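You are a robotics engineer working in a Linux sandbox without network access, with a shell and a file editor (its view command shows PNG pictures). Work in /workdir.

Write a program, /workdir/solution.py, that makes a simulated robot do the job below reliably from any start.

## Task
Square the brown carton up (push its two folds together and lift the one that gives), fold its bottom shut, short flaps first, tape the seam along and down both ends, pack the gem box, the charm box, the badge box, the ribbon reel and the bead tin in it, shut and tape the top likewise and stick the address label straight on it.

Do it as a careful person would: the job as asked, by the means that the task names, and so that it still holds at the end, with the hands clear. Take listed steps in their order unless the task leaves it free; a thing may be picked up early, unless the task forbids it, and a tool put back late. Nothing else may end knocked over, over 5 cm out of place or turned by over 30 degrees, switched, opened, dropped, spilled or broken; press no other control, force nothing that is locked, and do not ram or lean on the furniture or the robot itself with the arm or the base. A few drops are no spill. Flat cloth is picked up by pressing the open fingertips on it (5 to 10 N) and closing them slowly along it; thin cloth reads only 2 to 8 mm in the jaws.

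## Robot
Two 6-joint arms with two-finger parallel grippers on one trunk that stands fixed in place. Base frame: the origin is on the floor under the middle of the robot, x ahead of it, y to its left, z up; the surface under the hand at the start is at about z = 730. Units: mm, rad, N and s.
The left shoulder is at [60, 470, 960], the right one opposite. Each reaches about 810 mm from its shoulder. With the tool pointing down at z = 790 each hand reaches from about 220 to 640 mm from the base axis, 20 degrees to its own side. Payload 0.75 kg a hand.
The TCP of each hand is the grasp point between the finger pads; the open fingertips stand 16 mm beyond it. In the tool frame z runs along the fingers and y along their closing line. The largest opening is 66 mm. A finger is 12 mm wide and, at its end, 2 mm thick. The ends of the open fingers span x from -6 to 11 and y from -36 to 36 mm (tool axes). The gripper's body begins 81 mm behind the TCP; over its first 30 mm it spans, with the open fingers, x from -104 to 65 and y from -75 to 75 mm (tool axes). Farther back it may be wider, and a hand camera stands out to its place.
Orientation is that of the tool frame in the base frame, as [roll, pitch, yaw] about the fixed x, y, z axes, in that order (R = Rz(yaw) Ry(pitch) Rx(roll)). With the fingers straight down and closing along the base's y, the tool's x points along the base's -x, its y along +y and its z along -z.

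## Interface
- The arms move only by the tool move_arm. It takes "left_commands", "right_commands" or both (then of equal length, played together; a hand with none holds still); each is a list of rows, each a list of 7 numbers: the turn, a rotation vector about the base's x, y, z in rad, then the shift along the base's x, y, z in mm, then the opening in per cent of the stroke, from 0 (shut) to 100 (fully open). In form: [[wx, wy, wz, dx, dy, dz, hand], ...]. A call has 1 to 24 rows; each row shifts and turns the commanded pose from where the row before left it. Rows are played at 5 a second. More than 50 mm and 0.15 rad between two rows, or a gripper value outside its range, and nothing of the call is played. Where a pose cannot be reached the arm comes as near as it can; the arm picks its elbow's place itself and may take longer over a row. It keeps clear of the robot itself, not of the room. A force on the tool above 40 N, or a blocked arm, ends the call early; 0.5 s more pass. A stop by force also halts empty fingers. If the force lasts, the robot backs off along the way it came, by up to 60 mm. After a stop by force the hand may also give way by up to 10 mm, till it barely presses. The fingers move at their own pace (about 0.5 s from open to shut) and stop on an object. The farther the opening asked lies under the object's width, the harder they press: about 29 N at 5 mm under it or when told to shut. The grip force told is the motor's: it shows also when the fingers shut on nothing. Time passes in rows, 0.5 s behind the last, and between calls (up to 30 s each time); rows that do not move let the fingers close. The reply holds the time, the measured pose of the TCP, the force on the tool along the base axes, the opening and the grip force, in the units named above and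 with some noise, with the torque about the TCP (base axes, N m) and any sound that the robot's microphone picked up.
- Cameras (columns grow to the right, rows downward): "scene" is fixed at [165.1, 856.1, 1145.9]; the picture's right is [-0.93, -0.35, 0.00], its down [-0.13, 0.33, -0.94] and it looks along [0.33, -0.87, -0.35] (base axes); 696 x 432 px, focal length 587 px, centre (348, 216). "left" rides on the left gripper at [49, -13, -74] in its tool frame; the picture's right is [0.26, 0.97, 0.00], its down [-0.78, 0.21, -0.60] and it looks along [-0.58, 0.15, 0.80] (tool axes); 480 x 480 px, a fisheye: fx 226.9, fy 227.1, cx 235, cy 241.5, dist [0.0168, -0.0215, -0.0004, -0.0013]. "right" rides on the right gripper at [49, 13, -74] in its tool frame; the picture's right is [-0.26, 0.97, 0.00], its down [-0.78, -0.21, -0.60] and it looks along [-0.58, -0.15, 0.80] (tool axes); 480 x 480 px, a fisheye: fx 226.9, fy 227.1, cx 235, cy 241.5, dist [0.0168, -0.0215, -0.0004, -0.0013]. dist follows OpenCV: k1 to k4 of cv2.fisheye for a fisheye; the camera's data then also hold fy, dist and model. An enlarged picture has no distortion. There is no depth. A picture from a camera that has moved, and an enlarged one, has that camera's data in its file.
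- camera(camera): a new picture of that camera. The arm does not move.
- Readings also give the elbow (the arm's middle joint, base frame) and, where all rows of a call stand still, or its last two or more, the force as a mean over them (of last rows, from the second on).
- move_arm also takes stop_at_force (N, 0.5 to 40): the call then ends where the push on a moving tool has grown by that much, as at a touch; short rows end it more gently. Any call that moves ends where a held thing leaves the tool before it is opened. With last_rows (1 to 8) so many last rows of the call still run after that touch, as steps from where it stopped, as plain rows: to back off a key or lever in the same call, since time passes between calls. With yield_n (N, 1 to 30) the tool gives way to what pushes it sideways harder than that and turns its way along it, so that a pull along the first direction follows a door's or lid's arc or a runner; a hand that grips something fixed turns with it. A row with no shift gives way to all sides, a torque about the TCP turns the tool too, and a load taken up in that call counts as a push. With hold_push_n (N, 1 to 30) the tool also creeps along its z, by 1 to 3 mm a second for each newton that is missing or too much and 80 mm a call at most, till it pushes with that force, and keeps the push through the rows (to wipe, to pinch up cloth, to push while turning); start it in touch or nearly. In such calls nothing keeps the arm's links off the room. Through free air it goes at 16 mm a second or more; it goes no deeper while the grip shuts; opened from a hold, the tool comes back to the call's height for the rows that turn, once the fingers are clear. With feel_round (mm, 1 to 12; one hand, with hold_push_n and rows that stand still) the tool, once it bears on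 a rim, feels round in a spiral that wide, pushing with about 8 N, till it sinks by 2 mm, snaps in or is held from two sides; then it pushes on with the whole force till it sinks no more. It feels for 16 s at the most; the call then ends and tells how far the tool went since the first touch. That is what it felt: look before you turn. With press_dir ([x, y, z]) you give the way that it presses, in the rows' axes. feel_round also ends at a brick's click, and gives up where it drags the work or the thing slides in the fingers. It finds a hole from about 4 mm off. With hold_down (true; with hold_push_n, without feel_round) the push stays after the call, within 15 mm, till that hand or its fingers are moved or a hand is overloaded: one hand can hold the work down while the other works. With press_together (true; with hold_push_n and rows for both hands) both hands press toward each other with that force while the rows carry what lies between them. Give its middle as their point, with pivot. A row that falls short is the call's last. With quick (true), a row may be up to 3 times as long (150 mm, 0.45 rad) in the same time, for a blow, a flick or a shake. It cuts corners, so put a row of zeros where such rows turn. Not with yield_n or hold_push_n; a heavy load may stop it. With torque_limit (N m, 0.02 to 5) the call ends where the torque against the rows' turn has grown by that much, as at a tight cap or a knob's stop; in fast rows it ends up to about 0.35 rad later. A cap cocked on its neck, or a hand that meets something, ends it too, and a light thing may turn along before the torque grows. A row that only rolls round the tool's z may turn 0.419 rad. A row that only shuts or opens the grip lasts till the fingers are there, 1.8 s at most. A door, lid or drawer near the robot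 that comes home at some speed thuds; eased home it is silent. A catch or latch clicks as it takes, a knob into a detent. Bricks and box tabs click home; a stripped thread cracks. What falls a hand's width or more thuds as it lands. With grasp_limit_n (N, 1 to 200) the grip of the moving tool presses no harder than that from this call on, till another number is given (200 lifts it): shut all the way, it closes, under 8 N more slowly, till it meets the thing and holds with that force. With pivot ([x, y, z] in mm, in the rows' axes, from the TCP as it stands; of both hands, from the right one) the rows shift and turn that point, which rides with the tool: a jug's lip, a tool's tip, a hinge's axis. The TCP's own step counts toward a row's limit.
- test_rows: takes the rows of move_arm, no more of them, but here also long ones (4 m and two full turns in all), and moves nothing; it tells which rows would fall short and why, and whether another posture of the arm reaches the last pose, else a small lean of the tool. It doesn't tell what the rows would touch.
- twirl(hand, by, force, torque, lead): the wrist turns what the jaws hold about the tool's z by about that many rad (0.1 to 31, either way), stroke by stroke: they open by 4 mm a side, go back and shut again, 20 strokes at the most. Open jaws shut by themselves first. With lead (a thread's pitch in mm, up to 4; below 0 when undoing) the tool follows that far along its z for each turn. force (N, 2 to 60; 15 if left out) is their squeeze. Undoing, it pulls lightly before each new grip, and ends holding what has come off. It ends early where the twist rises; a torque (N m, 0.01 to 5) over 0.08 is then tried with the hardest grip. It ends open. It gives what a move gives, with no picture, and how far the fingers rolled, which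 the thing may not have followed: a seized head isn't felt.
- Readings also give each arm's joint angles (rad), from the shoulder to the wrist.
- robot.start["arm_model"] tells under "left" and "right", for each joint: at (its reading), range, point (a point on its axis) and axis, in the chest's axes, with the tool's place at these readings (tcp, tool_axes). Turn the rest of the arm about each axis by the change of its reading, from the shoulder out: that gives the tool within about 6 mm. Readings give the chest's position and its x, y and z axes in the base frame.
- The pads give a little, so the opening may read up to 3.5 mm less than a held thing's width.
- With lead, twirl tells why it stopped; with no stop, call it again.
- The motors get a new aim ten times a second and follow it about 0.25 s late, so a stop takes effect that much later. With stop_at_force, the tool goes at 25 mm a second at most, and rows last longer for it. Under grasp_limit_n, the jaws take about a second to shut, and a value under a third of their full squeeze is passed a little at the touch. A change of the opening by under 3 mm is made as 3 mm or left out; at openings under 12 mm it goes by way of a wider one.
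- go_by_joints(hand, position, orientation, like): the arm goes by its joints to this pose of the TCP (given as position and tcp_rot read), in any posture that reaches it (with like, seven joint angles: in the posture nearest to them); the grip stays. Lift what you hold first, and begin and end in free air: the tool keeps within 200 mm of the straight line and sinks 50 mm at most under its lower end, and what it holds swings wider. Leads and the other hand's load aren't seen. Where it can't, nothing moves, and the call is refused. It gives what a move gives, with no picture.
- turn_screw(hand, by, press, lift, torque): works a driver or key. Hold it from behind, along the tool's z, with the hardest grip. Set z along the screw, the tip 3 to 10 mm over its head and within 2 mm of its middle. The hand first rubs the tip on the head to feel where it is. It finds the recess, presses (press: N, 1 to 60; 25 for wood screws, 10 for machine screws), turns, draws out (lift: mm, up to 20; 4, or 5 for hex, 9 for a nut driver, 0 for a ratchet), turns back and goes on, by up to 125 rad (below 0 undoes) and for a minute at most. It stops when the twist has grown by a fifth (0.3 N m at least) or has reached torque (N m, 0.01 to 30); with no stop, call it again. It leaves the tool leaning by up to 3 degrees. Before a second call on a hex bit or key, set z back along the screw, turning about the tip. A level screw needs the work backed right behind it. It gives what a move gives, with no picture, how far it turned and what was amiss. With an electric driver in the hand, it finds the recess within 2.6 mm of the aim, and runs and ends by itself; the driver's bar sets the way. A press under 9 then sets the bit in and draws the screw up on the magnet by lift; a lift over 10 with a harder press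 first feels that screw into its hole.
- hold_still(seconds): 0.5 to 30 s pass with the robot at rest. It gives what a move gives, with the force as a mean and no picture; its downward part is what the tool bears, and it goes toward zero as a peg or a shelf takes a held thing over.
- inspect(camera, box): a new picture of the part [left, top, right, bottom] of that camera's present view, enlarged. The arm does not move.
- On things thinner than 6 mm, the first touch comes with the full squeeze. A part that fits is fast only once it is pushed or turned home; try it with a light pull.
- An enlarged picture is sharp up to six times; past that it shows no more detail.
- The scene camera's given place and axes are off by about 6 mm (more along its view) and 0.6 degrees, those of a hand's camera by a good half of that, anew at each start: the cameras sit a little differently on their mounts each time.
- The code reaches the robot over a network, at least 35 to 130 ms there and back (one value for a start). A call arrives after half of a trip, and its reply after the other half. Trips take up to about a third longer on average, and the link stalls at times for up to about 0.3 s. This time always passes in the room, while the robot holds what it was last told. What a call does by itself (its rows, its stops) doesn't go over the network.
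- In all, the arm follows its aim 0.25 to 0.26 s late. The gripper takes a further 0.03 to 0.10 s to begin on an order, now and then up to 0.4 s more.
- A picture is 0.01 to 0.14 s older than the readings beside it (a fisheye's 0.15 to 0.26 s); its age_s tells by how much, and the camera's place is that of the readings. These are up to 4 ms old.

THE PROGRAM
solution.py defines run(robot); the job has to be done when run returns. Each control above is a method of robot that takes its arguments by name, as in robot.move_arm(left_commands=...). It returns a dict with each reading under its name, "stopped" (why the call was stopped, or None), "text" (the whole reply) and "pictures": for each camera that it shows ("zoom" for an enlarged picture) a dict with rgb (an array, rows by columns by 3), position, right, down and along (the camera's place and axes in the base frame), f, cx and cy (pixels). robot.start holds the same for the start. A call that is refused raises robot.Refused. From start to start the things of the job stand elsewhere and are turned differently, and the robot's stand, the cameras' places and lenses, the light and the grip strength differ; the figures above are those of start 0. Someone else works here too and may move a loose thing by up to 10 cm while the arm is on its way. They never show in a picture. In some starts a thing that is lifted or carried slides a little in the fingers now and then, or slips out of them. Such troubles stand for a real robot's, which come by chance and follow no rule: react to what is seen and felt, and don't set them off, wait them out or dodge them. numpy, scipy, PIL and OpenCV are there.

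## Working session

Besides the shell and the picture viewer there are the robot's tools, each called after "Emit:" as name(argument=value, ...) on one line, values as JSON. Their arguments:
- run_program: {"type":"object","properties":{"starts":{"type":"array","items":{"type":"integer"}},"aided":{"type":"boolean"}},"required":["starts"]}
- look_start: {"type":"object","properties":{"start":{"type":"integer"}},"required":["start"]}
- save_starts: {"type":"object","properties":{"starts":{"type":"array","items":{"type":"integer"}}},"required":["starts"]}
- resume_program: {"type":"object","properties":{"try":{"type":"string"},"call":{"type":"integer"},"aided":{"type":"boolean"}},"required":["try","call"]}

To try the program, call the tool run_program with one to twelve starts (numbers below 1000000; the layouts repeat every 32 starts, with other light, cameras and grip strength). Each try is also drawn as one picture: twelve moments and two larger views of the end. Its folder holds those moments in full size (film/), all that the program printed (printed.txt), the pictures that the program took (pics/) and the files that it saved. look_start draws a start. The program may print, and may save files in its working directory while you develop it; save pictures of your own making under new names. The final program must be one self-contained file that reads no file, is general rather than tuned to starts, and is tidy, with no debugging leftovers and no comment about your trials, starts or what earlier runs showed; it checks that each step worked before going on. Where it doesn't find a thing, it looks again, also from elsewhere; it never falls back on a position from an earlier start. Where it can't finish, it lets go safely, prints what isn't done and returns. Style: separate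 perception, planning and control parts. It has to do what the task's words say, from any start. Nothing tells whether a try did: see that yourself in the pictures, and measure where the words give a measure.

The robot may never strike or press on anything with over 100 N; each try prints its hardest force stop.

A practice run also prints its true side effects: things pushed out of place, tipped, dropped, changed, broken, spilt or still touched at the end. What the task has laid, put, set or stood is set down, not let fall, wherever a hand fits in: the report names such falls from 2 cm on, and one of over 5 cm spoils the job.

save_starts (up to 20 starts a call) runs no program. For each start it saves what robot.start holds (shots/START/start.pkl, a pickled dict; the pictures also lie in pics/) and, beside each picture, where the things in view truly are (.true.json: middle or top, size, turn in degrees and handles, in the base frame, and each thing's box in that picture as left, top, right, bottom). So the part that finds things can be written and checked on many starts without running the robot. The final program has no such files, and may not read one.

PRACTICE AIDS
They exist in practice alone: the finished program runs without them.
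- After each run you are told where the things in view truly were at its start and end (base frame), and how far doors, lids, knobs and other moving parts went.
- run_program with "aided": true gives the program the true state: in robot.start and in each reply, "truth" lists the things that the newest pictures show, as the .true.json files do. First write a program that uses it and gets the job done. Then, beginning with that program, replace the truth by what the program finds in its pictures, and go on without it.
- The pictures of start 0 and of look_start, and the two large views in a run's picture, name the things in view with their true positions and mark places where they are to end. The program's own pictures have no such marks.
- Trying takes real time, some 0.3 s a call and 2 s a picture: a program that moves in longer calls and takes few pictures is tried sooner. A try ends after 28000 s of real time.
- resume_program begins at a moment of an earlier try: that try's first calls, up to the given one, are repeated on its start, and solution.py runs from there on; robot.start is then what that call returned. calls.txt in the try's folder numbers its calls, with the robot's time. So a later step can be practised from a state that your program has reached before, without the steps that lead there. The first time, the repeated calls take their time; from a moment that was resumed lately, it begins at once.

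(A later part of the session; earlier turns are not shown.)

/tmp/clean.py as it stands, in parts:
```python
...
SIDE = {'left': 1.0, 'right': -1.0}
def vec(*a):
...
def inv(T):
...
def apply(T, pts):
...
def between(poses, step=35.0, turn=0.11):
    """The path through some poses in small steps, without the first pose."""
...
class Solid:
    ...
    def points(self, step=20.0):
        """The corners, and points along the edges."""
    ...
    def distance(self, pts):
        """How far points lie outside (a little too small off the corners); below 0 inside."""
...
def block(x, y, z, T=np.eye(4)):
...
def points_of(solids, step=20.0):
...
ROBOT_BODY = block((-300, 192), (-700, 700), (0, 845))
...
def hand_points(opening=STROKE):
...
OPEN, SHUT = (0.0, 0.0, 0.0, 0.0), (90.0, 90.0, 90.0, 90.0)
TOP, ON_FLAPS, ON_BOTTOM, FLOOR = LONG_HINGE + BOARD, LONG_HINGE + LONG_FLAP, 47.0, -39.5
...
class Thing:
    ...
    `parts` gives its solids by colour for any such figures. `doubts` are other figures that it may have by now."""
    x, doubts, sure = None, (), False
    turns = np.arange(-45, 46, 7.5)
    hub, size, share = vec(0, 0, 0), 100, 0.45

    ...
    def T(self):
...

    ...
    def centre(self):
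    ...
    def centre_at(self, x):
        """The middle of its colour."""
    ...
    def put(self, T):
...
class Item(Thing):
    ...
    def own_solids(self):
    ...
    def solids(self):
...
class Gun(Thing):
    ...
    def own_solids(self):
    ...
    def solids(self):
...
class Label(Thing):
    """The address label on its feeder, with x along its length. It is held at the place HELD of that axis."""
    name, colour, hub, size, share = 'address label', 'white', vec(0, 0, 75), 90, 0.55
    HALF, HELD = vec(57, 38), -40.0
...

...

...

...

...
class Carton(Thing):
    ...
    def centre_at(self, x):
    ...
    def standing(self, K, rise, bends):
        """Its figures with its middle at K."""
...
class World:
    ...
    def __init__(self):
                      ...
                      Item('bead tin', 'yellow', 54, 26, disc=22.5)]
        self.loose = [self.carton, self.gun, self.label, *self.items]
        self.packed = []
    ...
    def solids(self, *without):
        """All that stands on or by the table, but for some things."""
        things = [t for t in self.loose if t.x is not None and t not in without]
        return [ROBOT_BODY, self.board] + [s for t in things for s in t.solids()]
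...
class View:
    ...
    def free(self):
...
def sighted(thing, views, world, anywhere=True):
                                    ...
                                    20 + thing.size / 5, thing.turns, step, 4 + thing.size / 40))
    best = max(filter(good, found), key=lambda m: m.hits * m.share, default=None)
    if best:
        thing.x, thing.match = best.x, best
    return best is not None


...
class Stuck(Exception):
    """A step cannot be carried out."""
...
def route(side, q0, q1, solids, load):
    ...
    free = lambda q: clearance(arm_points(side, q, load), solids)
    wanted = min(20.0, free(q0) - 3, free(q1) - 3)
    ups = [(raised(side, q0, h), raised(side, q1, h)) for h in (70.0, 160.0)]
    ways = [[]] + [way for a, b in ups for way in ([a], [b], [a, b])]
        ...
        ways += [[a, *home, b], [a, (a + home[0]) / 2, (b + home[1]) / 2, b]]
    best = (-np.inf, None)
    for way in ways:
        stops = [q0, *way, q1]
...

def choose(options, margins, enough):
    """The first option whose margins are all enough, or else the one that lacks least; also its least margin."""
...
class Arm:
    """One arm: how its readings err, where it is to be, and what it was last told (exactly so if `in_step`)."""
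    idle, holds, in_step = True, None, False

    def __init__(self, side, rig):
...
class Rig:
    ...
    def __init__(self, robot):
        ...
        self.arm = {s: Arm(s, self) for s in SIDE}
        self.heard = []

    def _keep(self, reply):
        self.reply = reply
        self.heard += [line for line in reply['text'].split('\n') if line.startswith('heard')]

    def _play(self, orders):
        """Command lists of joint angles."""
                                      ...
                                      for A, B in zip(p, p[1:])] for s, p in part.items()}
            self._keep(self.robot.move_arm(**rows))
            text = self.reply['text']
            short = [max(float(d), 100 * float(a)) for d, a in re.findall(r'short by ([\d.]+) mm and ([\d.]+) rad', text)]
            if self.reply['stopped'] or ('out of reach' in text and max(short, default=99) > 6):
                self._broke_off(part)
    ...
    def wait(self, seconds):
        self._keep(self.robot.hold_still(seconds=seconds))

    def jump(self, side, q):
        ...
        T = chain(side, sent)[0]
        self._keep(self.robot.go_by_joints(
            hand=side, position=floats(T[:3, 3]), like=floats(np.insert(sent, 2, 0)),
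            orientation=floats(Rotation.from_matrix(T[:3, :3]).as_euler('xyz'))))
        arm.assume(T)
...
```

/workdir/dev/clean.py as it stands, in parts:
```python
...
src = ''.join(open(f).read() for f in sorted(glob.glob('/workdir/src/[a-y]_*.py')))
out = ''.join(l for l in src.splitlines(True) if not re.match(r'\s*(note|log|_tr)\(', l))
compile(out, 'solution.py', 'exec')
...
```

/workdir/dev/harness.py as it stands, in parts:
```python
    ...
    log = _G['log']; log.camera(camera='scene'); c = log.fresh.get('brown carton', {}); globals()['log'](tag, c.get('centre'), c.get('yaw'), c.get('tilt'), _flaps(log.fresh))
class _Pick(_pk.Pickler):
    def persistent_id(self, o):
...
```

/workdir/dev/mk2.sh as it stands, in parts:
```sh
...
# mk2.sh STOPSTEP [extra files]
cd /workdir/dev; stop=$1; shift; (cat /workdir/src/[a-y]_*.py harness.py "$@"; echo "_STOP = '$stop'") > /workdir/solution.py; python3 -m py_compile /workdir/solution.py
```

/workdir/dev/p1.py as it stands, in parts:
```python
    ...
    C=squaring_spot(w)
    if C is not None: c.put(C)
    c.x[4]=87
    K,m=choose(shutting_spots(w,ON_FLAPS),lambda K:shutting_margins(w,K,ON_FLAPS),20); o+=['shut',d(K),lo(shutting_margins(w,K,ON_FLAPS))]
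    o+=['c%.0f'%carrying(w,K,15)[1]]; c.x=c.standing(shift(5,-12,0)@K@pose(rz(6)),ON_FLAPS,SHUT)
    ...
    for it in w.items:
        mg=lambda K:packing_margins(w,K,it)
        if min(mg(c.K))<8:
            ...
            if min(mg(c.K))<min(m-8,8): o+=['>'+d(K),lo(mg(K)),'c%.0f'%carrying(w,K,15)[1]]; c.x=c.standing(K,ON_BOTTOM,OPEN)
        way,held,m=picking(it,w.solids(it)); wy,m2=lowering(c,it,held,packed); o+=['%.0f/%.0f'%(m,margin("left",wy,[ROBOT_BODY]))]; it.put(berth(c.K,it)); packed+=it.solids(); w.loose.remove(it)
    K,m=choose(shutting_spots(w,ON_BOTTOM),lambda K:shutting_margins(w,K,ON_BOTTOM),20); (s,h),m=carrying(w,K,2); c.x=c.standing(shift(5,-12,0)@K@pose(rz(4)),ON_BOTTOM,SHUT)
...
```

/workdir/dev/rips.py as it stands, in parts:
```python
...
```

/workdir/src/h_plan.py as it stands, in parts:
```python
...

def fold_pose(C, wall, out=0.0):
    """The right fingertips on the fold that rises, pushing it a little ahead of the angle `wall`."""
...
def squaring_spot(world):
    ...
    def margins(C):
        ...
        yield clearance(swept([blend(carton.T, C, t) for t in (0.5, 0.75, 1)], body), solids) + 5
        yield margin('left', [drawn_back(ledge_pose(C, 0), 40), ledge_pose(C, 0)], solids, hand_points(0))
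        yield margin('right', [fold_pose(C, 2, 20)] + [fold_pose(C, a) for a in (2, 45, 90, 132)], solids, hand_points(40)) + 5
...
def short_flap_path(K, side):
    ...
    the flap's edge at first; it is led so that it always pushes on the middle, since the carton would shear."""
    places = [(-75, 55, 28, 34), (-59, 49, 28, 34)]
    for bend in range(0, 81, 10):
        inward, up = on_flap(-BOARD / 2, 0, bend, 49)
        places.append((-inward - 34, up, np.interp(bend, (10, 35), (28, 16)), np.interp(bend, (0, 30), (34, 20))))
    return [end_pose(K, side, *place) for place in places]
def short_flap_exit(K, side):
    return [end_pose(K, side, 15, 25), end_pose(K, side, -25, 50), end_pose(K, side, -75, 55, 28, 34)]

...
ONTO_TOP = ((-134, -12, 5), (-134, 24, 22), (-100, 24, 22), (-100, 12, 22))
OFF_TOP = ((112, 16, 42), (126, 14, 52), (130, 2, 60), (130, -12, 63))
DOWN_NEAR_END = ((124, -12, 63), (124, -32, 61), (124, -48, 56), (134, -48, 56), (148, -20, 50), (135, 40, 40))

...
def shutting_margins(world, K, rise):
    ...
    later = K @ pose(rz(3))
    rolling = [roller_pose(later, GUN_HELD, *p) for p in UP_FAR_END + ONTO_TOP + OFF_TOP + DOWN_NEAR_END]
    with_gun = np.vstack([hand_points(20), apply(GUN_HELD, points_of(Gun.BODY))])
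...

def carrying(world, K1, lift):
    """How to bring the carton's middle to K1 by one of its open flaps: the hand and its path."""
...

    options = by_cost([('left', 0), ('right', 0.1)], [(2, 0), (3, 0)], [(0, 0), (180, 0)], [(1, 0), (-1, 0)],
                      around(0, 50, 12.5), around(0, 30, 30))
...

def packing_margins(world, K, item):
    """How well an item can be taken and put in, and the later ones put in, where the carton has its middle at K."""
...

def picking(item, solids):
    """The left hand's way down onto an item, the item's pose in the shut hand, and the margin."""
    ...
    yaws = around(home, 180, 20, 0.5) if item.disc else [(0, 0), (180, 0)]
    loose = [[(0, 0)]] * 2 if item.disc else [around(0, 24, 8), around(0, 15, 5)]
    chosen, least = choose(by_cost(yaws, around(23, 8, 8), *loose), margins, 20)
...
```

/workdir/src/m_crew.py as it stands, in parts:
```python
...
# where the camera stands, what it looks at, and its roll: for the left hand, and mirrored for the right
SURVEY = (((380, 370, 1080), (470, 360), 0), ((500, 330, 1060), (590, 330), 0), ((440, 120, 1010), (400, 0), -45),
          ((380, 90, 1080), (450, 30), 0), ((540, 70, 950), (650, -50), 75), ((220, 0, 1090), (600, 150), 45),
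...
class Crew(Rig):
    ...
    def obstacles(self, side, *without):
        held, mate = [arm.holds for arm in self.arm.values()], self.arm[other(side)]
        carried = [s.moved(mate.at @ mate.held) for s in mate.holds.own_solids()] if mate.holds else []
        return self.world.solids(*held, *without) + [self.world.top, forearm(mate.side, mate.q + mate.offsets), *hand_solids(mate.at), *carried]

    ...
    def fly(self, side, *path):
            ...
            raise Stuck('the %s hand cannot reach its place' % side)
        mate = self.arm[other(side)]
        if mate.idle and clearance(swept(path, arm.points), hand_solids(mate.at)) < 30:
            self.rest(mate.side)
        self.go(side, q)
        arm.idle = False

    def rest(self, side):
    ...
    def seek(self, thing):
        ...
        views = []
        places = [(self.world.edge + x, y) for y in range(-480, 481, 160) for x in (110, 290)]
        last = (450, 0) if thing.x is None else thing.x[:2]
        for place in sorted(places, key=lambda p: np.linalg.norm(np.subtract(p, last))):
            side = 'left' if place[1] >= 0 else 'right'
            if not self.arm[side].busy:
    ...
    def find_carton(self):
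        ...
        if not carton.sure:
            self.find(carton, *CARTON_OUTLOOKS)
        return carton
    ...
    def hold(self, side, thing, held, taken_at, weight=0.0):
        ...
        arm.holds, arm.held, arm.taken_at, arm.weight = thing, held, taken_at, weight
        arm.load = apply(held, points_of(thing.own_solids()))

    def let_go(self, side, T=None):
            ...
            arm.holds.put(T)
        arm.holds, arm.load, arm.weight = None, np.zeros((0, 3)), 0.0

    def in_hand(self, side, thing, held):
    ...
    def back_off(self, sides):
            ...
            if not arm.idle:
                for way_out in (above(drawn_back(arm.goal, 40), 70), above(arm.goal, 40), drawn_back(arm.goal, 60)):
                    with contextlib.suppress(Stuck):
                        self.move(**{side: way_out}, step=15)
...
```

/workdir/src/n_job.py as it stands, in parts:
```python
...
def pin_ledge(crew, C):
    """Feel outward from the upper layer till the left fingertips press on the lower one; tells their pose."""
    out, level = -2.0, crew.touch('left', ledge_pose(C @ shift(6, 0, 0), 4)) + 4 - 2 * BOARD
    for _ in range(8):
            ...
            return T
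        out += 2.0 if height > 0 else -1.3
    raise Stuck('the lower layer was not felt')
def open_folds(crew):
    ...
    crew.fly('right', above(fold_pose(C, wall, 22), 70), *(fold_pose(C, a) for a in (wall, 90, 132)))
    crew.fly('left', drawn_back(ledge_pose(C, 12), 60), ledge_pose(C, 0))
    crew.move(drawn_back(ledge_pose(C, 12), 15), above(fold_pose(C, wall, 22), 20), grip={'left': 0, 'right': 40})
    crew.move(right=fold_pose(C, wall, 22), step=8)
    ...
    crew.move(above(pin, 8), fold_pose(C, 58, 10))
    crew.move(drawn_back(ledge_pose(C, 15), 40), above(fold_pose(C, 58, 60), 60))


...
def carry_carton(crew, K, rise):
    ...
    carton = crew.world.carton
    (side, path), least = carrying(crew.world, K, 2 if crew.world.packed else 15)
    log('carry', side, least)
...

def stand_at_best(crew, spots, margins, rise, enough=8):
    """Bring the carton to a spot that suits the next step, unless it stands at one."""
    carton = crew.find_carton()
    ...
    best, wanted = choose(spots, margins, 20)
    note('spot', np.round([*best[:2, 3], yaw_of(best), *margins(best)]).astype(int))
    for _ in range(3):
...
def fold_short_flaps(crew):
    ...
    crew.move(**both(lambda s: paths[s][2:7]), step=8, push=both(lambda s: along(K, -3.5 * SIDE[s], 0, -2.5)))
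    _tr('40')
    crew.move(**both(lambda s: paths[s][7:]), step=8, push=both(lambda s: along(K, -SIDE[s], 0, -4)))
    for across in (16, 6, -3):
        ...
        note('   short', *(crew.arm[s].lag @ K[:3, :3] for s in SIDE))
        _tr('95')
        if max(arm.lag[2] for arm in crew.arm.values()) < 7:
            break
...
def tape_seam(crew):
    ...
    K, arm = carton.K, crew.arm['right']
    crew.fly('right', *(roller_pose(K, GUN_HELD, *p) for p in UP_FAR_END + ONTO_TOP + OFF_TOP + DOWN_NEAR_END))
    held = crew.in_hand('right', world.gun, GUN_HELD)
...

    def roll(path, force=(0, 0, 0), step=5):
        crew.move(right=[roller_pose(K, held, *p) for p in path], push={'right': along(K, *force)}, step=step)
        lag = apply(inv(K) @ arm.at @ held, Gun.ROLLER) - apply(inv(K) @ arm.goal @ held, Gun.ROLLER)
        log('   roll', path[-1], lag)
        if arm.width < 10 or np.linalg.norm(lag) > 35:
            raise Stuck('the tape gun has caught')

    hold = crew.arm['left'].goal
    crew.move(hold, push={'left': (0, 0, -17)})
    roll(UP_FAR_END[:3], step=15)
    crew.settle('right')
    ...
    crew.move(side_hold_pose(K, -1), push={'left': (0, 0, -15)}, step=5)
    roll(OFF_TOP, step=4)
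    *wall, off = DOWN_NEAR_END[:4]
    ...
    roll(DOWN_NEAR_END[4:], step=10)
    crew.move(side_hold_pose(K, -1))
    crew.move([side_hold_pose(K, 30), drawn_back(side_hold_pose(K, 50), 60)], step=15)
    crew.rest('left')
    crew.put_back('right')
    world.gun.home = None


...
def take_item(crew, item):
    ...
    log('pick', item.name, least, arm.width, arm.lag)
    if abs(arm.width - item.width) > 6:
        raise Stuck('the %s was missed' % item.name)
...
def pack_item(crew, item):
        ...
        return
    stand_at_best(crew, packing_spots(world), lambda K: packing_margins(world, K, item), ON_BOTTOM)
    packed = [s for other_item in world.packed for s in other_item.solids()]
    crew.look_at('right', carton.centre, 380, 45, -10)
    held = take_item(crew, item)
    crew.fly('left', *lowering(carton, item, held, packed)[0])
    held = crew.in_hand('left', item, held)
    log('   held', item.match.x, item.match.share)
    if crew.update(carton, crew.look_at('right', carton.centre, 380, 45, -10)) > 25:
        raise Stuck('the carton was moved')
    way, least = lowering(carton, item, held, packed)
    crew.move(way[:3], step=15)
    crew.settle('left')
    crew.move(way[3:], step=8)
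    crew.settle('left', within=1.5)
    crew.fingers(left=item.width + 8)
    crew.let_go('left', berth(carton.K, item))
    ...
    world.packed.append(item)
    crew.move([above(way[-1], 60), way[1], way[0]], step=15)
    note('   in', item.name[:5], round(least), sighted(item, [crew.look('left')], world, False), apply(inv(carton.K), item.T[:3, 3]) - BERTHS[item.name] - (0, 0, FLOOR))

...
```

View /tmp/a.png

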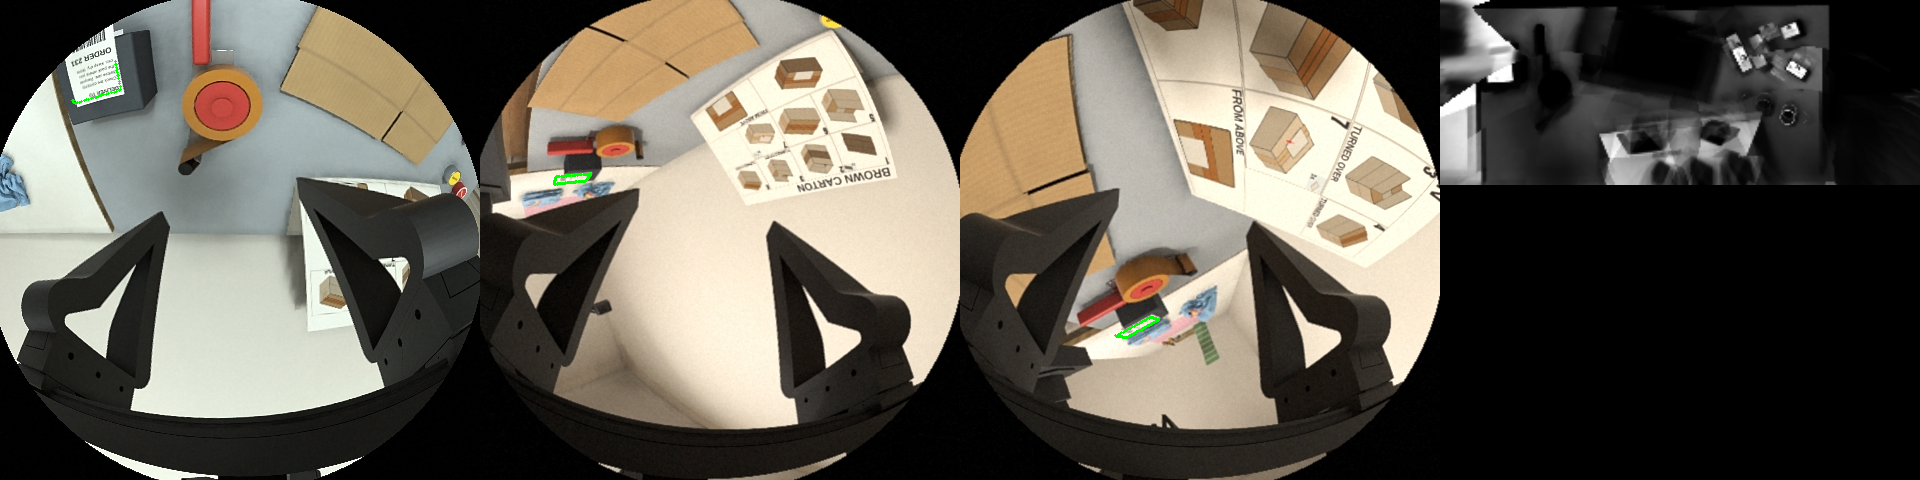

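```bash
cd /workdir/dev; grep -h "held \[" ../runs/08*/log.txt ../runs/092*/log.txt | awk '{print $NF}' | sort -n | tr '\n' ' '; echo; grep -h "pick " ../runs/08*/log.txt ../runs/092*/log.txt | awk '{print $3,$6}' | sort | uniq | tr '\n' ';'
cat > /tmp/e.py <<'EOF'
from ed import *
# held things are not on the table
sub('b_shapes.py', "    x, doubts, sure = None, (), False\n", "    x, doubts, sure, in_hand, hint = None, (), False, False, (450, 0)\n")
sub('b_shapes.py', "if t.x is not None and t not in without]", "if t.x is not None and not t.in_hand and t not in without]")
sub('b_shapes.py', "self.loose = [self.carton, self.gun, self.label, *self.items]", "self.loose = [self.carton, self.gun, *self.items, self.label]")
sub('b_shapes.py', "vec(0, 0, 75), 90, 0.55", "vec(0, 0, 75), 90, 0.65")
sub('m_crew.py', """        held, mate = [arm.holds for arm in self.arm.values()], self.arm[other(side)]
""", """        mate = self.arm[other(side)]
""")
sub('m_crew.py', "self.world.solids(*held, *without)", "self.world.solids(*without)")
sub('m_crew.py', """        arm.load = apply(held, points_of(thing.own_solids()))
""", """        arm.load, thing.in_hand = apply(held, points_of(thing.own_solids())), True
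""")
sub('m_crew.py', """        arm.holds, arm.load, arm.weight = None, np.zeros((0, 3)), 0.0
""", """        arm.holds.in_hand = False
        arm.holds, arm.load, arm.weight = None, np.zeros((0, 3)), 0.0
""")
sub('m_crew.py', "SURVEY = (((380, 370, 1080), (470, 360), 0), ", "SURVEY = (((380, 370, 1080), (470, 360), 0), ((400, 530, 1060), (470, 540), 0), ")
sub('m_crew.py', """for y in range(-480, 481, 160) for x in (110, 290)]
        last = (450, 0) if thing.x is None else thing.x[:2]
        for place in sorted(places, key=lambda p: np.linalg.norm(np.subtract(p, last))):
""", """for y in range(-540, 541, 180) for x in (110, 290)]
        for place in sorted([*places, thing.hint], key=lambda p: np.linalg.norm(np.subtract(p, thing.hint))):
""")
sub('e_see.py', """    best = max(filter(good, found), key=lambda m: m.hits * m.share, default=None)
    if best:
        thing.x, thing.match = best.x, best
    return best is not None
""", """    others = [t.centre[:2] for t in world.loose if t.x is not None and t is not thing and not t.in_hand]
    found = [m for m in found if all(np.linalg.norm(thing.centre_at(m.x)[:2] - c) > 0.3 * thing.size for c in others)]
    best = max(found, key=lambda m: (good(m), m.hits * m.share), default=None)
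    if best and (good(best) or thing.x is None):
        thing.hint = best.x[:2]
    if best and good(best):
        thing.x, thing.match = best.x, best
    return best is not None and good(best)
""")
sub('m_crew.py', "            self.find(carton, *CARTON_OUTLOOKS)", "            self.find(carton, *((other(s) if self.arm[s].holds else s, *rest) for s, *rest in CARTON_OUTLOOKS))")
# routes that begin inside something
between('g_route.py', "    best = (-np.inf, None)\n    for way in ways:", "def choose", '''    tried = []
    for way in ways:
        stops = [q0, *way, q1]
        room_left = np.array([free(q) for a, b in zip(stops, stops[1:]) for q in np.linspace(a, b, 2 + int(np.abs(b - a).max() / 0.1))])
        if room_left.min() >= wanted:
            return stops[1:]
        tried.append(((np.maximum(wanted - room_left, 0) ** 2).sum(), room_left.min(), stops[1:]))
    _, least, stops = min(tried, key=lambda t: t[0])
    if least < min(0.0, *ends) - 7:
        raise Stuck('no clear way for the %s hand' % side)
    return stops


''')
sub('g_route.py', "    wanted = min(20.0, free(q0) - 3, free(q1) - 3)\n", "    ends = free(q0), free(q1)\n    wanted = np.clip(min(ends) - 3, 0, 20)\n")
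# small shortfalls
sub('k_ctl.py', "max(float(d), 100 * float(a))", "max(float(d), 50 * float(a))")
sub('k_ctl.py', "max(short, default=99) > 6)", "max(short, default=99) > 7)")
# ways out
sub('k_ctl.py', "    idle, holds, in_step = True, None, False\n", "    idle, holds, in_step, way_out = True, None, False, None\n")
sub('m_crew.py', """        self.go(side, q)
        arm.idle = False
""", """        self.go(side, q)
        arm.idle, arm.way_out = False, None
""")
sub('m_crew.py', """                for way_out in (above(drawn_back(arm.goal, 40), 70), above(arm.goal, 40), drawn_back(arm.goal, 60)):
""", """                ways = arm.way_out, above(drawn_back(arm.goal, 40), 70), above(arm.goal, 40), drawn_back(arm.goal, 60)
                for way_out in (way for way in ways if way is not None):
""")
# ledge
sub('h_plan.py', """def fold_pose(""", '''def ledge_way_out(C):
    return [drawn_back(ledge_pose(C, 15), 25), above(drawn_back(ledge_pose(C, 15), 25), 60)]


def fold_pose(''')
sub('h_plan.py', "[drawn_back(ledge_pose(C, 0), 40), ledge_pose(C, 0)]", "[ledge_pose(C, 0), *ledge_way_out(C)]")
sub('n_job.py', "    crew.fly('left', drawn_back(ledge_pose(C, 12), 60), ledge_pose(C, 0))\n", "    crew.fly('left', *ledge_way_out(C)[::-1], ledge_pose(C, 0))\n")
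sub('n_job.py', "crew.move(drawn_back(ledge_pose(C, 12), 15), above(", "crew.move(ledge_way_out(C)[0], above(")
sub('n_job.py', "    crew.move(drawn_back(ledge_pose(C, 15), 40), above(fold_pose(C, 58, 60), 60))\n", "    crew.move(ledge_way_out(C), [above(fold_pose(C, 58, 60), height) for height in (20, 60)])\n")
sub('n_job.py', "out += 2.0 if height > 0 else -1.3", "out += 1.5 if height > 0 else -4.5")
sub('n_job.py', "out, level = -2.0,", "out, level = -1.5,")
# packing
between('h_plan.py', "def packing_margins", "def picking", '''def packing_margins(world, K, taken=None, putting=True):
    """How well an item can be taken, and the next ones put in, where the carton has its middle at K."""
    yield K[0, 3] - world.edge - 55
    body = block((-114, 114), (-79, 79), (-ON_BOTTOM, ON_FLAPS), K)
    yield clearance(body.points(), world.solids(world.carton))
    for item in [item for item in world.items if item in world.loose][:2 * putting]:
        way = lowering_path(K, item, inv(item_grip(item, 25)), 0, 0, 0, 10, 12)
        yield margin('left', way, [ROBOT_BODY])
    if taken and body.distance(taken.centre) < 150:
        yield picking(taken, world.solids(taken, world.carton) + [body])[2]


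''')
sub('h_plan.py', "[around(0, 24, 8), around(0, 15, 5)]", "[around(0, 24, 8), around(0, 5, 5)]")
sub('h_plan.py', "def carrying(world, K1, lift):", "def carrying(world, K1, lift, sides=tuple(SIDE)):")
sub('h_plan.py', "by_cost([('left', 0), ('right', 0.1)], [(2, 0)", "by_cost([(side, 0) for side in sides], [(2, 0)")
sub('n_job.py', "2 if crew.world.packed else 15)", "2 if crew.world.packed else 15, [s for s in SIDE if not crew.arm[s].holds])")
sub('n_job.py', '''def stand_at_best(crew, spots, margins, rise, enough=8):
    """Bring the carton to a spot that suits the next step, unless it stands at one."""''', '''def stand_at_best(crew, spots, margins, rise, enough=8, or_else=None):
    """Bring the carton to a spot that suits the next step, unless it stands at one. `or_else` asks for less."""''')
sub('n_job.py', """    note('spot', np.round""", """    if wanted < enough and or_else:
        return stand_at_best(crew, spots, or_else, rise)
    note('spot', np.round""")
sub('n_job.py', "    if abs(arm.width - item.width) > 6:", "    if not -5 < arm.width - item.width < 2:")
sub('n_job.py', """    stand_at_best(crew, packing_spots(world), lambda K: packing_margins(world, K, item), ON_BOTTOM)
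""", """    spots = packing_spots(world)
    stand_at_best(crew, spots, lambda K: packing_margins(world, K, item), ON_BOTTOM, or_else=lambda K: packing_margins(world, K, item, False))
""")
sub('n_job.py', """    held = take_item(crew, item)
""", """    held = take_item(crew, item)
    stand_at_best(crew, spots, lambda K: packing_margins(world, K), ON_BOTTOM, 2)
""")
sub('n_job.py', """    crew.move(way[:3], step=15)
    crew.settle('left')
    crew.move(way[3:], step=8)
    crew.settle('left', within=1.5)
""", """    crew.move(way[0], step=15)
    way_out = crew.arm['left'].way_out = way[2::-1]
    crew.move(way[1:4], step=15)
    crew.settle('left')
    crew.move(way[4:], step=8)
    log('   down', crew.arm['left'].lag)
""")
sub('n_job.py', "    crew.move([above(way[-1], 60), way[1], way[0]], step=15)\n", "    crew.move([above(way[-1], 60), *way_out[1:]], step=15)\n    crew.arm['left'].way_out = None\n")
sub('n_job.py', """    log('   held', item.match.x, item.match.share)
""", """    log('   held', item.match.x, item.match.share)
    if item.match.share < 0.5:
        raise Stuck('the %s sits askew in the fingers' % item.name)
""")
# tape
sub('h_plan.py', "OFF_TOP = ((112, 16, 42), (126, 14, 52), (130, 2, 60), (130, -12, 63))", "OFF_TOP = ((114, 12, 42), (120, 16, 48), (128, 12, 56), (130, 0, 62), (130, -10, 65))")
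sub('h_plan.py', "DOWN_NEAR_END = ((124, -12, 63), (124, -32, 61), (124, -48, 56), (134, -48, 56), (148, -20, 50), (135, 40, 40))",
    "DOWN_NEAR_END = ((124, -10, 65), (124, -32, 62), (124, -46, 57))\nOFF_NEAR_END = ((148, -10, 50), (135, 40, 40))")
sub('h_plan.py', "OFF_TOP + DOWN_NEAR_END]", "OFF_TOP + DOWN_NEAR_END + OFF_NEAR_END]")
sub('n_job.py', "OFF_TOP + DOWN_NEAR_END))", "OFF_TOP + DOWN_NEAR_END + OFF_NEAR_END))")
between('n_job.py', "    roll(OFF_TOP, step=4)", "    crew.move(side_hold_pose(K, -1))\n", '''    roll(OFF_TOP[:1], (0, 0, -9), step=3)
    roll(OFF_TOP[1:], step=4)
    s, z, lean = DOWN_NEAR_END[0]
    for higher in (0, 7, 14):
        if roll([(s, z + higher, lean)], (-8, 0, 0), step=2):
            break
    for stroke in (DOWN_NEAR_END[1:], DOWN_NEAR_END[1::-1]):
        roll(stroke, (-8, 0, 0))
    roll(OFF_TOP[-1:], step=8)
    roll(OFF_NEAR_END, step=10)
''')
sub('n_job.py', """    def roll(path, force=(0, 0, 0), step=5):
""", '''    def roll(path, force=(0, 0, 0), step=5):
        """Tells whether tape was heard to come off the roll."""
''')
sub('n_job.py', """            raise Stuck('the tape gun has caught')

""", """            raise Stuck('the tape gun has caught')
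        _tg(K, held, path)
        return 'rip' in crew.reply['text']

""")
sub('n_job.py', """    crew.put_back('right')
    world.gun.home = None
""", """    crew.put_back('right')
    world.gun.home, carton.sure = None, False
""")
sub('k_ctl.py', """        self.heard = []

    def _keep(self, reply):
        self.reply = reply
        self.heard += [line for line in reply['text'].split('\\n') if line.startswith('heard')]
""", "")
import re
p='/workdir/src/k_ctl.py'; s=open(p).read()
s=s.replace("self._keep(self.robot.move_arm(**rows))","self.reply = self.robot.move_arm(**rows)").replace("self._keep(self.robot.hold_still(seconds=seconds))","self.reply = self.robot.hold_still(seconds=seconds)")
s=s.replace("self._keep(self.robot.go_by_joints(","self.reply = self.robot.go_by_joints(").replace("as_euler('xyz'))))","as_euler('xyz')))")
open(p,'w').write(s)
sub('n_job.py', "    _tr('40')\n", "")
sub('n_job.py', "        _tr('95')\n", "")
sub('h_plan.py', "(-75, 55, 28, 34), (-59, 49, 28, 34)]", "(-75, 55, 26, 34), (-59, 49, 26, 34)]")
sub('h_plan.py', "(10, 35), (28, 16))", "(10, 35), (26, 15))")
sub('h_plan.py', "-75, 55, 28, 34)]", "-75, 55, 26, 34)]")
EOF
PYTHONPATH=. python3 /tmp/e.py; sed -i 's/(note|log|_tr)/(note|log|_tr|_tg)/' clean.py
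python3 - <<'EOF'
s=open('harness.py').read()
s=s.replace("class _Pick(","""_TG = False
def _tg(K, held, path):
    if not _TG or (path[-1][0] < 100 and path[-1][0] != -124): return
    log = _G['log']; arm = _G['crew'].arm['right']; log.camera(camera='scene'); T = log.fresh; g = T.get('red tape gun'); c = T.get('brown carton')
    if g and c:
        G = arm.at @ held
        globals()['log']('      TG gun', (np.array(g['centre']) - G[:3, 3]) @ K[:3, :3], {k: v for k, v in g.items() if k in ('yaw', 'tilt')}, 'lean %.0f' % (90 - np.degrees(np.arcsin(-G[2, 0]))), 'carton', apply(inv(K), c['centre']), c['yaw'], c.get('tilt'))
class _Pick(""")
open('harness.py','w').write(s)
s=open('p1.py').read()
i=s.index("        mg=lambda K"); j=s.index("        way,held,m=picking")
s=s[:i]+'''        def stand(mg,enough=8,alt=None,sides=tuple(SIDE)):
            if min(mg(c.K))>=enough: return
            K,m=choose(packing_spots(w),mg,20)
            if m<enough and alt: o.append('ALT'); return stand(alt)
            if min(mg(c.K))<min(m-8,enough): o.extend(['>'+d(K),lo(mg(K)),'c%.0f'%carrying(w,K,15,sides)[1]]); c.x=c.standing(K,ON_BOTTOM,OPEN)
        stand(lambda K:packing_margins(w,K,it),8,lambda K:packing_margins(w,K,it,False))
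'''+s[j:]
s=s.replace("way,held,m=picking(it,w.solids(it)); wy","way,held,m=picking(it,w.solids(it)); it.in_hand=True; stand(lambda K:packing_margins(w,K),2,None,['right']); wy")
s=s.replace("    if C is not None: c.put(C)\n","    if C is not None: c.put(C)\n    o+=['sq',d(c.T),'%.0f'%margin('left',[ledge_pose(c.T,0),*ledge_way_out(c.T)],w.solids(c),hand_points(0))]\n")
open('p1.py','w').write(s)
EOF
(python3 p1.py 4 15 23 31 > /tmp/p1a.txt 2>&1 &  python3 p1.py 10 20 29 2 > /tmp/p1b.txt 2>&1; wait); cat /tmp/p1a.txt /tmp/p1b.txt
```

```text
0.31 0.67 0.75 0.75 0.93 0.94 0.94 0.95 0.95 0.98 0.98 0.98 0.98 0.98 0.99 1.0 1.0 1.0 1.0 1.0 1.0 1.0 1.0 1.0 1.0 1.0 1.0 
badge 43.0;badge 43.2;badge 43.4;badge 45.2;bead 51.8;bead 52.0;bead 52.1;charm 47.9;charm 48.0;charm 48.3;charm 52.6;gem 48.1;gem 48.3;gem 48.8;gem 50.4;gem 55.5;ribbon 50.2;ribbon 50.3;ribbon 50.4;ribbon 50.6;4 E248 g-231 sq (490,156,-6) 14 shut (395,-15,148) 19@9 c21 s11 flip 10@2 40/61 >(420,30,135) 40@3 c59 29/44 2/38 29/26 29/19 top (425,-15,148) 17@2 c34 s11 lab 6 31s
15 E248 g-381 sq (490,-20,-12) 13 shut (425,-60,144) 22@3 c31 s31 flip 12@2 >(330,-30,105) 12@4 c28 12/18 30/30 21/23 30/41 30/32 top (425,-60,144) 22@2 c34 s23 lab 21 98s
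23 E248 g-381 sq (490,7,-6) 14 shut (425,-60,144) 22@3 c21 s31 flip 12@2 >(345,30,165) 22@1 c37 24/18 23/49 52/67 23/37 30/44 top (425,-60,144) 22@2 c46 s23 lab 7 31s
31 E298 g-231 sq (505,118,-6) 21 shut (425,-45,144) 21@1 c10 s16 flip 14@3 >(405,45,135) 21@2 c30 26/22 25/35 27/40 25/42 25/21 top (435,-30,148) 21@1 c30 s15 lab 20 9s
10 E248 g-181 sq (490,167,-12) 13 shut (365,-30,144) 9@1 c17 s6 flip 12@2 >(405,45,135) 21@2 c30 29/22 34/35 44/40 35/42 23/21 top (405,15,148) 6@2 c23 s7 lab 20 32s
20 E348 g-181 sq (497,153,0) 20 shut (445,-30,144) 6@3 c9 s20 flip 11@3 >(435,60,128) 21@2 c73 23/21 25/44 52/21 35/43 30/23 top (445,-30,148) 11@3 c33 s5 lab 13 20s
29 E348 g-281 sq (505,88,0) 25 shut (455,-60,140) 23@2 c11 s29 flip 12@3 >(435,60,128) 21@2 c29 25/21 34/44 25/21 35/43 30/23 top (455,-75,144) 22@2 c43 s23 lab 13 8s
2 E298 g-281 sq (475,60,0) 11 shut (425,-60,144) 36@10 c9 s31 flip 12@2 >(375,30,135) 20@4 c31 21/22 40/45 46/49 34/44 29/24 top (425,-60,144) 22@2 c57 s23 lab 20 15s
```

```bash
cd /workdir/dev; cat > /tmp/e.py <<'EOF'
from ed import *
sub('h_plan.py', "world.carton) + [body])[2]\n", "world.carton) + [body])[2] - 6\n")
sub('n_job.py', "arm.width - item.width < 2:", "arm.width - item.width < 3.5:")
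EOF
PYTHONPATH=. python3 /tmp/e.py; echo "_TG = True" > x_tg.py; ./mk2.sh label x_tg.py
```

```text
(no output)
```

Emit:
run_program(starts=[29,15,23], aided=true)

```text
start 29: the program ran to its end; ended at 1099 s after 682 calls; force stops 0; side effects: none; picture: runs/093_start29/film.png
truly, at the start (base frame, mm): brown carton middle [464.0, 43.0, 732.0], turned -84.0 degrees; gem box middle [414.0, 327.0, 744.0], turned 179.0 degrees; brown carton inside top [424.0, 39.0, 808.0], turned -84.0 degrees; charm box middle [351.0, 424.0, 745.0], turned -157.0 degrees; badge box middle [332.0, 242.0, 742.0], turned 9.0 degrees; ribbon reel middle [558.0, 435.0, 744.0], turned 151.0 degrees; bead tin middle [460.0, 454.0, 743.0], turned -151.0 degrees; address label middle [398.0, -436.0, 805.0], turned -88.0 degrees; brown carton front bottom flap middle [380.0, 34.0, 732.0], turned to 0.0 degrees (shut 90.0, open 0.0); brown carton left bottom flap middle [380.0, 70.0, 738.0], turned to 0.0 degrees (shut 90.0, open 0.0); brown carton back bottom flap middle [396.0, -115.0, 741.0], turned to 0.0 degrees (shut 90.0, open 0.0); brown carton right bottom flap middle [403.0, -149.0, 734.0], turned to -0.0 degrees (shut 90.0, open 0.0); brown carton left wall middle [460.0, 78.0, 738.0], turned to 2.0 degrees (shut 90.0, open 0.0); carton leaflet middle [676.0, 129.0, 863.0], turned -79.0 degrees; brown carton back wall middle [479.0, -106.0, 741.0], turned to 178.0 degrees (shut 90.0, open 0.0); brown carton left top flap middle [539.0, 86.0, 738.0], turned to 0.0 degrees (shut 90.0, open 0.0)
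truly, at the end (base frame, mm): brown carton middle [330.0, -101.0, 777.0], turned 139.0 degrees; gem box middle [414.0, -47.0, 750.0], turned -132.0 degrees; bead tin middle [418.0, -18.0, 777.0], turned -82.0 degrees; address label middle [398.0, -436.0, 805.0], turned -88.0 degrees; label feeder middle [424.0, -435.0, 767.0], turned -88.0 degrees; red tape gun middle [453.0, -297.0, 759.0], turned -2.0 degrees; brown carton front top flap middle [330.0, -102.0, 861.0], turned to -1.4 degrees (shut 90.0, open 0.0)
truly, parts that move: brown carton front bottom flap turns from 90 (shut) to 0 (open) degrees: 0 at the start, -3.2 to 90.4 on the way, 90 at the end; brown carton left bottom flap turns from 90 (shut) to 0 (open) degrees: 0 at the start, 0 to 152.6 on the way, 89.7 at the end; brown carton back bottom flap turns from 90 (shut) to 0 (open) degrees: 0 at the start, -3 to 90.4 on the way, 90 at the end; brown carton right bottom flap turns from 90 (shut) to 0 (open) degrees: -0 at the start, -0.1 to 154.9 on the way, 89.7 at the end; brown carton left wall turns from 90 (shut) to 0 (open) degrees: 2 at the start, 2 to 135 on the way, 92.1 at the end; brown carton back wall turns from 90 (shut) to 0 (open) degrees: 178 at the start, 45 to 178 on the way, 87.9 at the end; brown carton left top flap turns from 90 (shut) to 0 (open) degrees: 0 at the start, 0 to 158 on the way, 96.2 at the end; brown carton front top flap turns from 90 (shut) to 0 (open) degrees: 0 at the start, -3.7 to 2 on the way, -1.4 at the end
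== survey 94 (cpu 14) [468  37   5   2]
   table 730.4 E 245 gun [ 450.5 -285.8] label [ 398.  -440.8    1.1] shares [ 9.5  9.5  5.6 10.   9.3 10.   9.3  9.7]
== square 205 (cpu 6) [463 102   5  91]
spot [415 -60 144  92  23  46  50  49  45  40  51  65  30  36]
== stand 224 (cpu 3) [417 -57 144  91]
   short [1.9 5.8 1.7] [-8.8  4.4  3.1]
   [233] STOP stopped in row 3 (left hand): the held thing left the tool <shut_carton:2245 fold_short_flaps:2088>
   gun 0.93 [ 12.4  -0.8 -16.5]
   tape + + + + + + + + + + + + + + + + + 133 136 136 133
== tape 348 (cpu 3) [410 -80 142  93]
turn [419.9 -34.8] 14.07
== turn 379 (cpu 1) [418 -30  69  89]
spot [390  45 142  90  39  23  62]
   in gem b 7 True [ 5.7  2.  -1.7]
   in charm 7 True [-1.7  1.5  0.3]
   in badge 8 True [ 2.1 -7.3 -1. ]
   in ribbo 7 True [-2.8  1.5  0. ]
   in bead  9 True [-1.4  0.2  1.4]
== pack 560 (cpu 4) [392  42 143  87]
spot [415 -60 144  92  23  16  57  31  60  24  21  63]
   short [ 3.4  5.3 -0.5] [-7.2  2.4  0.6]
a short flap does not go in; backing off
     at [595] shut_carton:2245 fold_short_flaps:2096
   short [ 1.1 -5.3 -4. ] [ 4.   2.4 -4.9]
   [619] STOP stopped in row 1 (right hand): the held thing left the tool <shut_carton:2245 fold_short_flaps:2088>
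a short flap does not go in; backing off
     at [623] shut_carton:2245 fold_short_flaps:2096
   short [ 0.8 -4.  -3.3] [ 4.8  2.4 -3.9]
   [646] STOP stopped in row 1 (right hand): the held thing left the tool <shut_carton:2245 fold_short_flaps:2088>
a short flap does not go in; backing off
     at [650] shut_carton:2245 fold_short_flaps:2096
   short [-0.1 -4.5 -2.7] [ 4.9  2.1 -4.3]
a short flap does not go in; backing off
     at [676] shut_carton:2245 fold_short_flaps:2096
FAILED Stuck('a short flap does not go in')

start 15: the program ran to its end; ended at 1496 s after 956 calls; force stops 0; side effects: none; picture: runs/093_start15/film.png
truly, at the start (base frame, mm): brown carton middle [410.0, -20.0, 732.0], turned -90.0 degrees; gem box middle [331.0, 149.0, 744.0], turned 173.0 degrees; brown carton inside top [370.0, -20.0, 808.0], turned -90.0 degrees; charm box middle [296.0, 335.0, 745.0], turned 89.0 degrees; badge box middle [385.0, 370.0, 742.0], turned -43.0 degrees; ribbon reel middle [521.0, 327.0, 744.0], turned 79.0 degrees; bead tin middle [437.0, 219.0, 743.0], turned -29.0 degrees; address label middle [465.0, -540.0, 805.0], turned -90.0 degrees; brown carton front bottom flap middle [326.0, -20.0, 732.0], turned to 0.0 degrees (shut 90.0, open 0.0); brown carton left bottom flap middle [330.0, 15.0, 738.0], turned to 0.0 degrees (shut 90.0, open 0.0); brown carton left wall middle [410.0, 15.0, 738.0], turned to 2.0 degrees (shut 90.0, open 0.0); brown carton back bottom flap middle [326.0, -170.0, 741.0], turned to 0.0 degrees (shut 90.0, open 0.0); brown carton back wall middle [410.0, -170.0, 741.0], turned to 178.0 degrees (shut 90.0, open 0.0); brown carton right bottom flap middle [330.0, -205.0, 734.0], turned to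 -0.0 degrees (shut 90.0, open 0.0); brown carton right wall middle [410.0, -205.0, 734.0], turned to 2.0 degrees (shut 90.0, open 0.0); brown carton left top flap middle [490.0, 15.0, 738.0], turned to 0.0 degrees (shut 90.0, open 0.0)
truly, at the end (base frame, mm): brown carton middle [464.0, -27.0, 777.0], turned -32.0 degrees; address label middle [411.0, -122.0, 825.0], turned 58.0 degrees; brown carton left top flap middle [360.0, -53.0, 819.0], turned to 89.9 degrees (shut 90.0, open 0.0); brown carton back top flap middle [402.0, -124.0, 823.0], turned to 90.2 degrees (shut 90.0, open 0.0); brown carton back wall middle [382.0, -157.0, 777.0], turned to 89.4 degrees (shut 90.0, open 0.0); brown carton left wall middle [328.0, -33.0, 777.0], turned to 90.6 degrees (shut 90.0, open 0.0); brown carton front top flap middle [444.0, -59.0, 823.0], turned to 90.2 degrees (shut 90.0, open 0.0); brown carton right top flap middle [486.0, -130.0, 819.0], turned to 89.9 degrees (shut 90.0, open 0.0); brown carton right wall middle [518.0, -150.0, 777.0], turned to 90.6 degrees (shut 90.0, open 0.0); red tape gun middle [466.0, -391.0, 759.0], turned 0.0 degrees; label feeder middle [491.0, -540.0, 767.0], turned -90.0 degrees
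truly, parts that move: brown carton front bottom flap turns from 90 (shut) to 0 (open) degrees: 0 at the start, -1.5 to 90.4 on the way, 90 at the end; brown carton left bottom flap turns from 90 (shut) to 0 (open) degrees: 0 at the start, 0 to 153.5 on the way, 89.7 at the end; brown carton left wall turns from 90 (shut) to 0 (open) degrees: 2 at the start, 2 to 135 on the way, 90.6 at the end; brown carton back bottom flap turns from 90 (shut) to 0 (open) degrees: 0 at the start, -2.3 to 90.3 on the way, 90 at the end; brown carton back wall turns from 90 (shut) to 0 (open) degrees: 178 at the start, 45 to 178 on the way, 89.4 at the end; brown carton right bottom flap turns from 90 (shut) to 0 (open) degrees: -0 at the start, -0 to 153.6 on the way, 89.7 at the end; brown carton right wall turns from 90 (shut) to 0 (open) degrees: 2 at the start, 2 to 135 on the way, 90.6 at the end; brown carton left top flap turns from 90 (shut) to 0 (open) degrees: 0 at the start, 0 to 152.4 on the way, 89.9 at the end
== survey 85 (cpu 12) [419 -18   0   2]
   table 729.8 E 249 gun [ 456.6 -380.6] label [ 472.  -540.1   -0.3] shares [9.4 9.7 9.4 9.7 8.5 9.7 8.2 9.7]
the lower layer was not felt; backing off
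     at [164] square_carton:1991 open_folds:1971 pin_ledge:1959
the lower layer was not felt; backing off
     at [232] square_carton:1991 open_folds:1971 pin_ledge:1959
== square 303 (cpu 7) [483 -37  -4  90]
spot [425 -60 144  98  49  47  22  43  37  38  53  58  22  36]
== stand 325 (cpu 3) [430 -57 145  84]
   short [ 1.6  3.3 -0.1] [-11.3   3.    1. ]
   gun 0.93 [-6.1 -1.1  6.7]
the right hand cannot reach its place; backing off
     at [412] shut_carton:2249 tape_seam:2209 roll:2184 move:1631
   gun 0.9 [ 7.2 -1.1 -0.5]
   tape + + + + + + + + + + + + ? + + + + 128 128 130 127
   tape + + + + + + + + + + + + ? + + + + 136 135 137 135
== tape 515 (cpu 5) [429 -64 143  91]
turn [439.1   0.7] 12.06
== turn 546 (cpu 1) [440   2  70  89]
spot [450 -15 120 146  29  21]
spot [405  45 135 101  48  21  55]
   in gem b 5 True [ 4.1  1.1 -0.3]
   in charm 9 True [-0.   0.5  0.2]
   in badge 11 True [-1.9  1.2 -1.2]
   in ribbo 8 True [-0.8 -2.3 -0.2]
   in bead  9 True [0.7 2.2 1.9]
== pack 750 (cpu 148) [404  40 131  89]
spot [425 -60 144  98  60  21  22  36  57  22  23  59]
   short [ 3.3  3.3 -1.1] [-4.8  2.   2.1]
   gun 0.94 [-2.7 -0.8  3.6]
   tape + + + + + + + + + + + + + + + 144 144
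== tape2 902 (cpu 4) [421 -77 146  90]
label -10.0 25.0 1 21.51
   label [ 0.3 -2.9 -0.8 17.1] 0.74
   label on top [-6.1 31.9  0.1]
== label 956 (cpu 1) [431 -90 148  90]

start 23: the program ran to its end; ended at 1040 s after 639 calls; force stops 0; side effects: none; picture: runs/093_start23/film.png
truly, at the start (base frame, mm): brown carton middle [410.0, -8.0, 732.0], turned -104.0 degrees; gem box middle [379.0, 187.0, 744.0], turned 27.0 degrees; brown carton inside top [372.0, 2.0, 808.0], turned -104.0 degrees; charm box middle [323.0, 292.0, 745.0], turned 110.0 degrees; badge box middle [432.0, 325.0, 742.0], turned 57.0 degrees; ribbon reel middle [575.0, 300.0, 744.0], turned 42.0 degrees; bead tin middle [538.0, 213.0, 743.0], turned 84.0 degrees; address label middle [395.0, -534.0, 805.0], turned -87.0 degrees; brown carton back bottom flap middle [292.0, -132.0, 741.0], turned to 0.0 degrees (shut 90.0, open 0.0); brown carton front bottom flap middle [329.0, 13.0, 732.0], turned to 0.0 degrees (shut 90.0, open 0.0); brown carton left bottom flap middle [342.0, 46.0, 738.0], turned to 0.0 degrees (shut 90.0, open 0.0); brown carton back wall middle [373.0, -153.0, 741.0], turned to 178.0 degrees (shut 90.0, open 0.0); brown carton left wall middle [419.0, 26.0, 738.0], turned to 2.0 degrees (shut 90.0, open 0.0); brown carton right wall middle [364.0, -187.0, 734.0], turned to 2.0 degrees (shut 90.0, open 0.0); brown carton back top flap middle [454.0, -174.0, 741.0], turned to 0.0 degrees (shut 90.0, open 0.0); brown carton front top flap middle [492.0, -29.0, 732.0], turned to 0.0 degrees (shut 90.0, open 0.0)
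truly, at the end (base frame, mm): brown carton middle [444.0, 5.0, 777.0], turned -38.0 degrees; gem box middle [428.0, -56.0, 750.0], turned -127.0 degrees; bead tin middle [428.0, -27.0, 777.0], turned 165.0 degrees; address label middle [395.0, -534.0, 805.0], turned -87.0 degrees; red tape gun middle [455.0, -391.0, 759.0], turned 1.0 degrees; label feeder middle [421.0, -533.0, 767.0], turned -87.0 degrees; brown carton back top flap middle [344.0, -113.0, 861.0], turned to -1.4 degrees (shut 90.0, open 0.0)
truly, parts that move: brown carton back bottom flap turns from 90 (shut) to 0 (open) degrees: 0 at the start, -1.6 to 90.4 on the way, 89.9 at the end; brown carton front bottom flap turns from 90 (shut) to 0 (open) degrees: 0 at the start, -1.5 to 90.4 on the way, 89.9 at the end; brown carton left bottom flap turns from 90 (shut) to 0 (open) degrees: 0 at the start, 0 to 156.3 on the way, 89.7 at the end; brown carton back wall turns from 90 (shut) to 0 (open) degrees: 178 at the start, 45.7 to 178 on the way, 87.8 at the end; brown carton left wall turns from 90 (shut) to 0 (open) degrees: 2 at the start, 2 to 134.3 on the way, 92.2 at the end; brown carton right wall turns from 90 (shut) to 0 (open) degrees: 2 at the start, 2 to 134.3 on the way, 92.2 at the end; brown carton back top flap turns from 90 (shut) to 0 (open) degrees: 0 at the start, -2.5 to 1.5 on the way, -1.4 at the end; brown carton front top flap turns from 90 (shut) to 0 (open) degrees: 0 at the start, -0.8 to 5.6 on the way, -0.8 at the end
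== survey 85 (cpu 15) [412  -3 -14   2]
   table 728.4 E 241 gun [ 453.7 -377. ] label [ 401.3 -531.8    3.5] shares [ 9.4  9.8  9.5  9.4  9.4 10.   9.7  9.8]
== square 151 (cpu 3) [472  13  -6  90]
spot [425 -60 144 106  39  48  23  44  38  38  53  59  22  36]
== stand 171 (cpu 3) [421 -56 145  84]
   short [1.7 1.8 1.1] [-8.6  2.3  0.9]
   [181] STOP stopped in row 2 (right hand): the held thing left the tool <shut_carton:2245 fold_short_flaps:2088>
   gun 0.98 [-6.9 -0.4  5.4]
   tape + + + + + + + + + + + + + + + + + + 150 147 145
== tape 296 (cpu 3) [416 -75 143  93]
turn [425.8 -29.9] 12.68
== turn 327 (cpu 1) [424 -28  70  88]
spot [330 -15 112  34  21  23  45  21]
   in gem b 7 True [ 1.6  1.5 -2. ]
   in charm 8 True [-3.6  3.1  0.3]
   in badge 11 True [ 1.2 -0.5 -0.3]
   in ribbo 7 True [-1.2  2.4 -0.2]
   in bead  9 True [-0.6  1.1  2.2]
== pack 512 (cpu 20) [328 -18 112  86]
spot [425 -60 144 106  39  20  24  36  58  22  22  59]
   short [2.6 4.2 0.4] [-5.   2.6  0.1]
   [544] STOP stopped in row 1 (right hand): the held thing left the tool <shut_carton:2245 fold_short_flaps:2088>
a short flap does not go in; backing off
     at [548] shut_carton:2245 fold_short_flaps:2096
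   short [-0.7 -4.7 -2.4] [ 3.1  1.3 -4.4]
   [572] STOP stopped in row 1 (right hand): the held thing left the tool <shut_carton:2245 fold_short_flaps:2088>
a short flap does not go in; backing off
     at [576] shut_carton:2245 fold_short_flaps:2096
   short [-1.3 -4.5 -1.9] [ 4.2  1.  -3.6]
   [600] STOP stopped in row 1 (right hand): the held thing left the tool <shut_carton:2245 fold_short_flaps:2088>
a short flap does not go in; backing off
     at [604] shut_carton:2245 fold_short_flaps:2096
   short [-0.5 -3.6 -3.3] [ 4.1  1.1 -5.2]
   [627] STOP stopped in row 1 (right hand): the held thing left the tool <shut_carton:2245 fold_short_flaps:2088>
a short flap does not go in; backing off
     at [631] shut_carton:2245 fold_short_flaps:2096
FAILED Stuck('a short flap does not go in')
```

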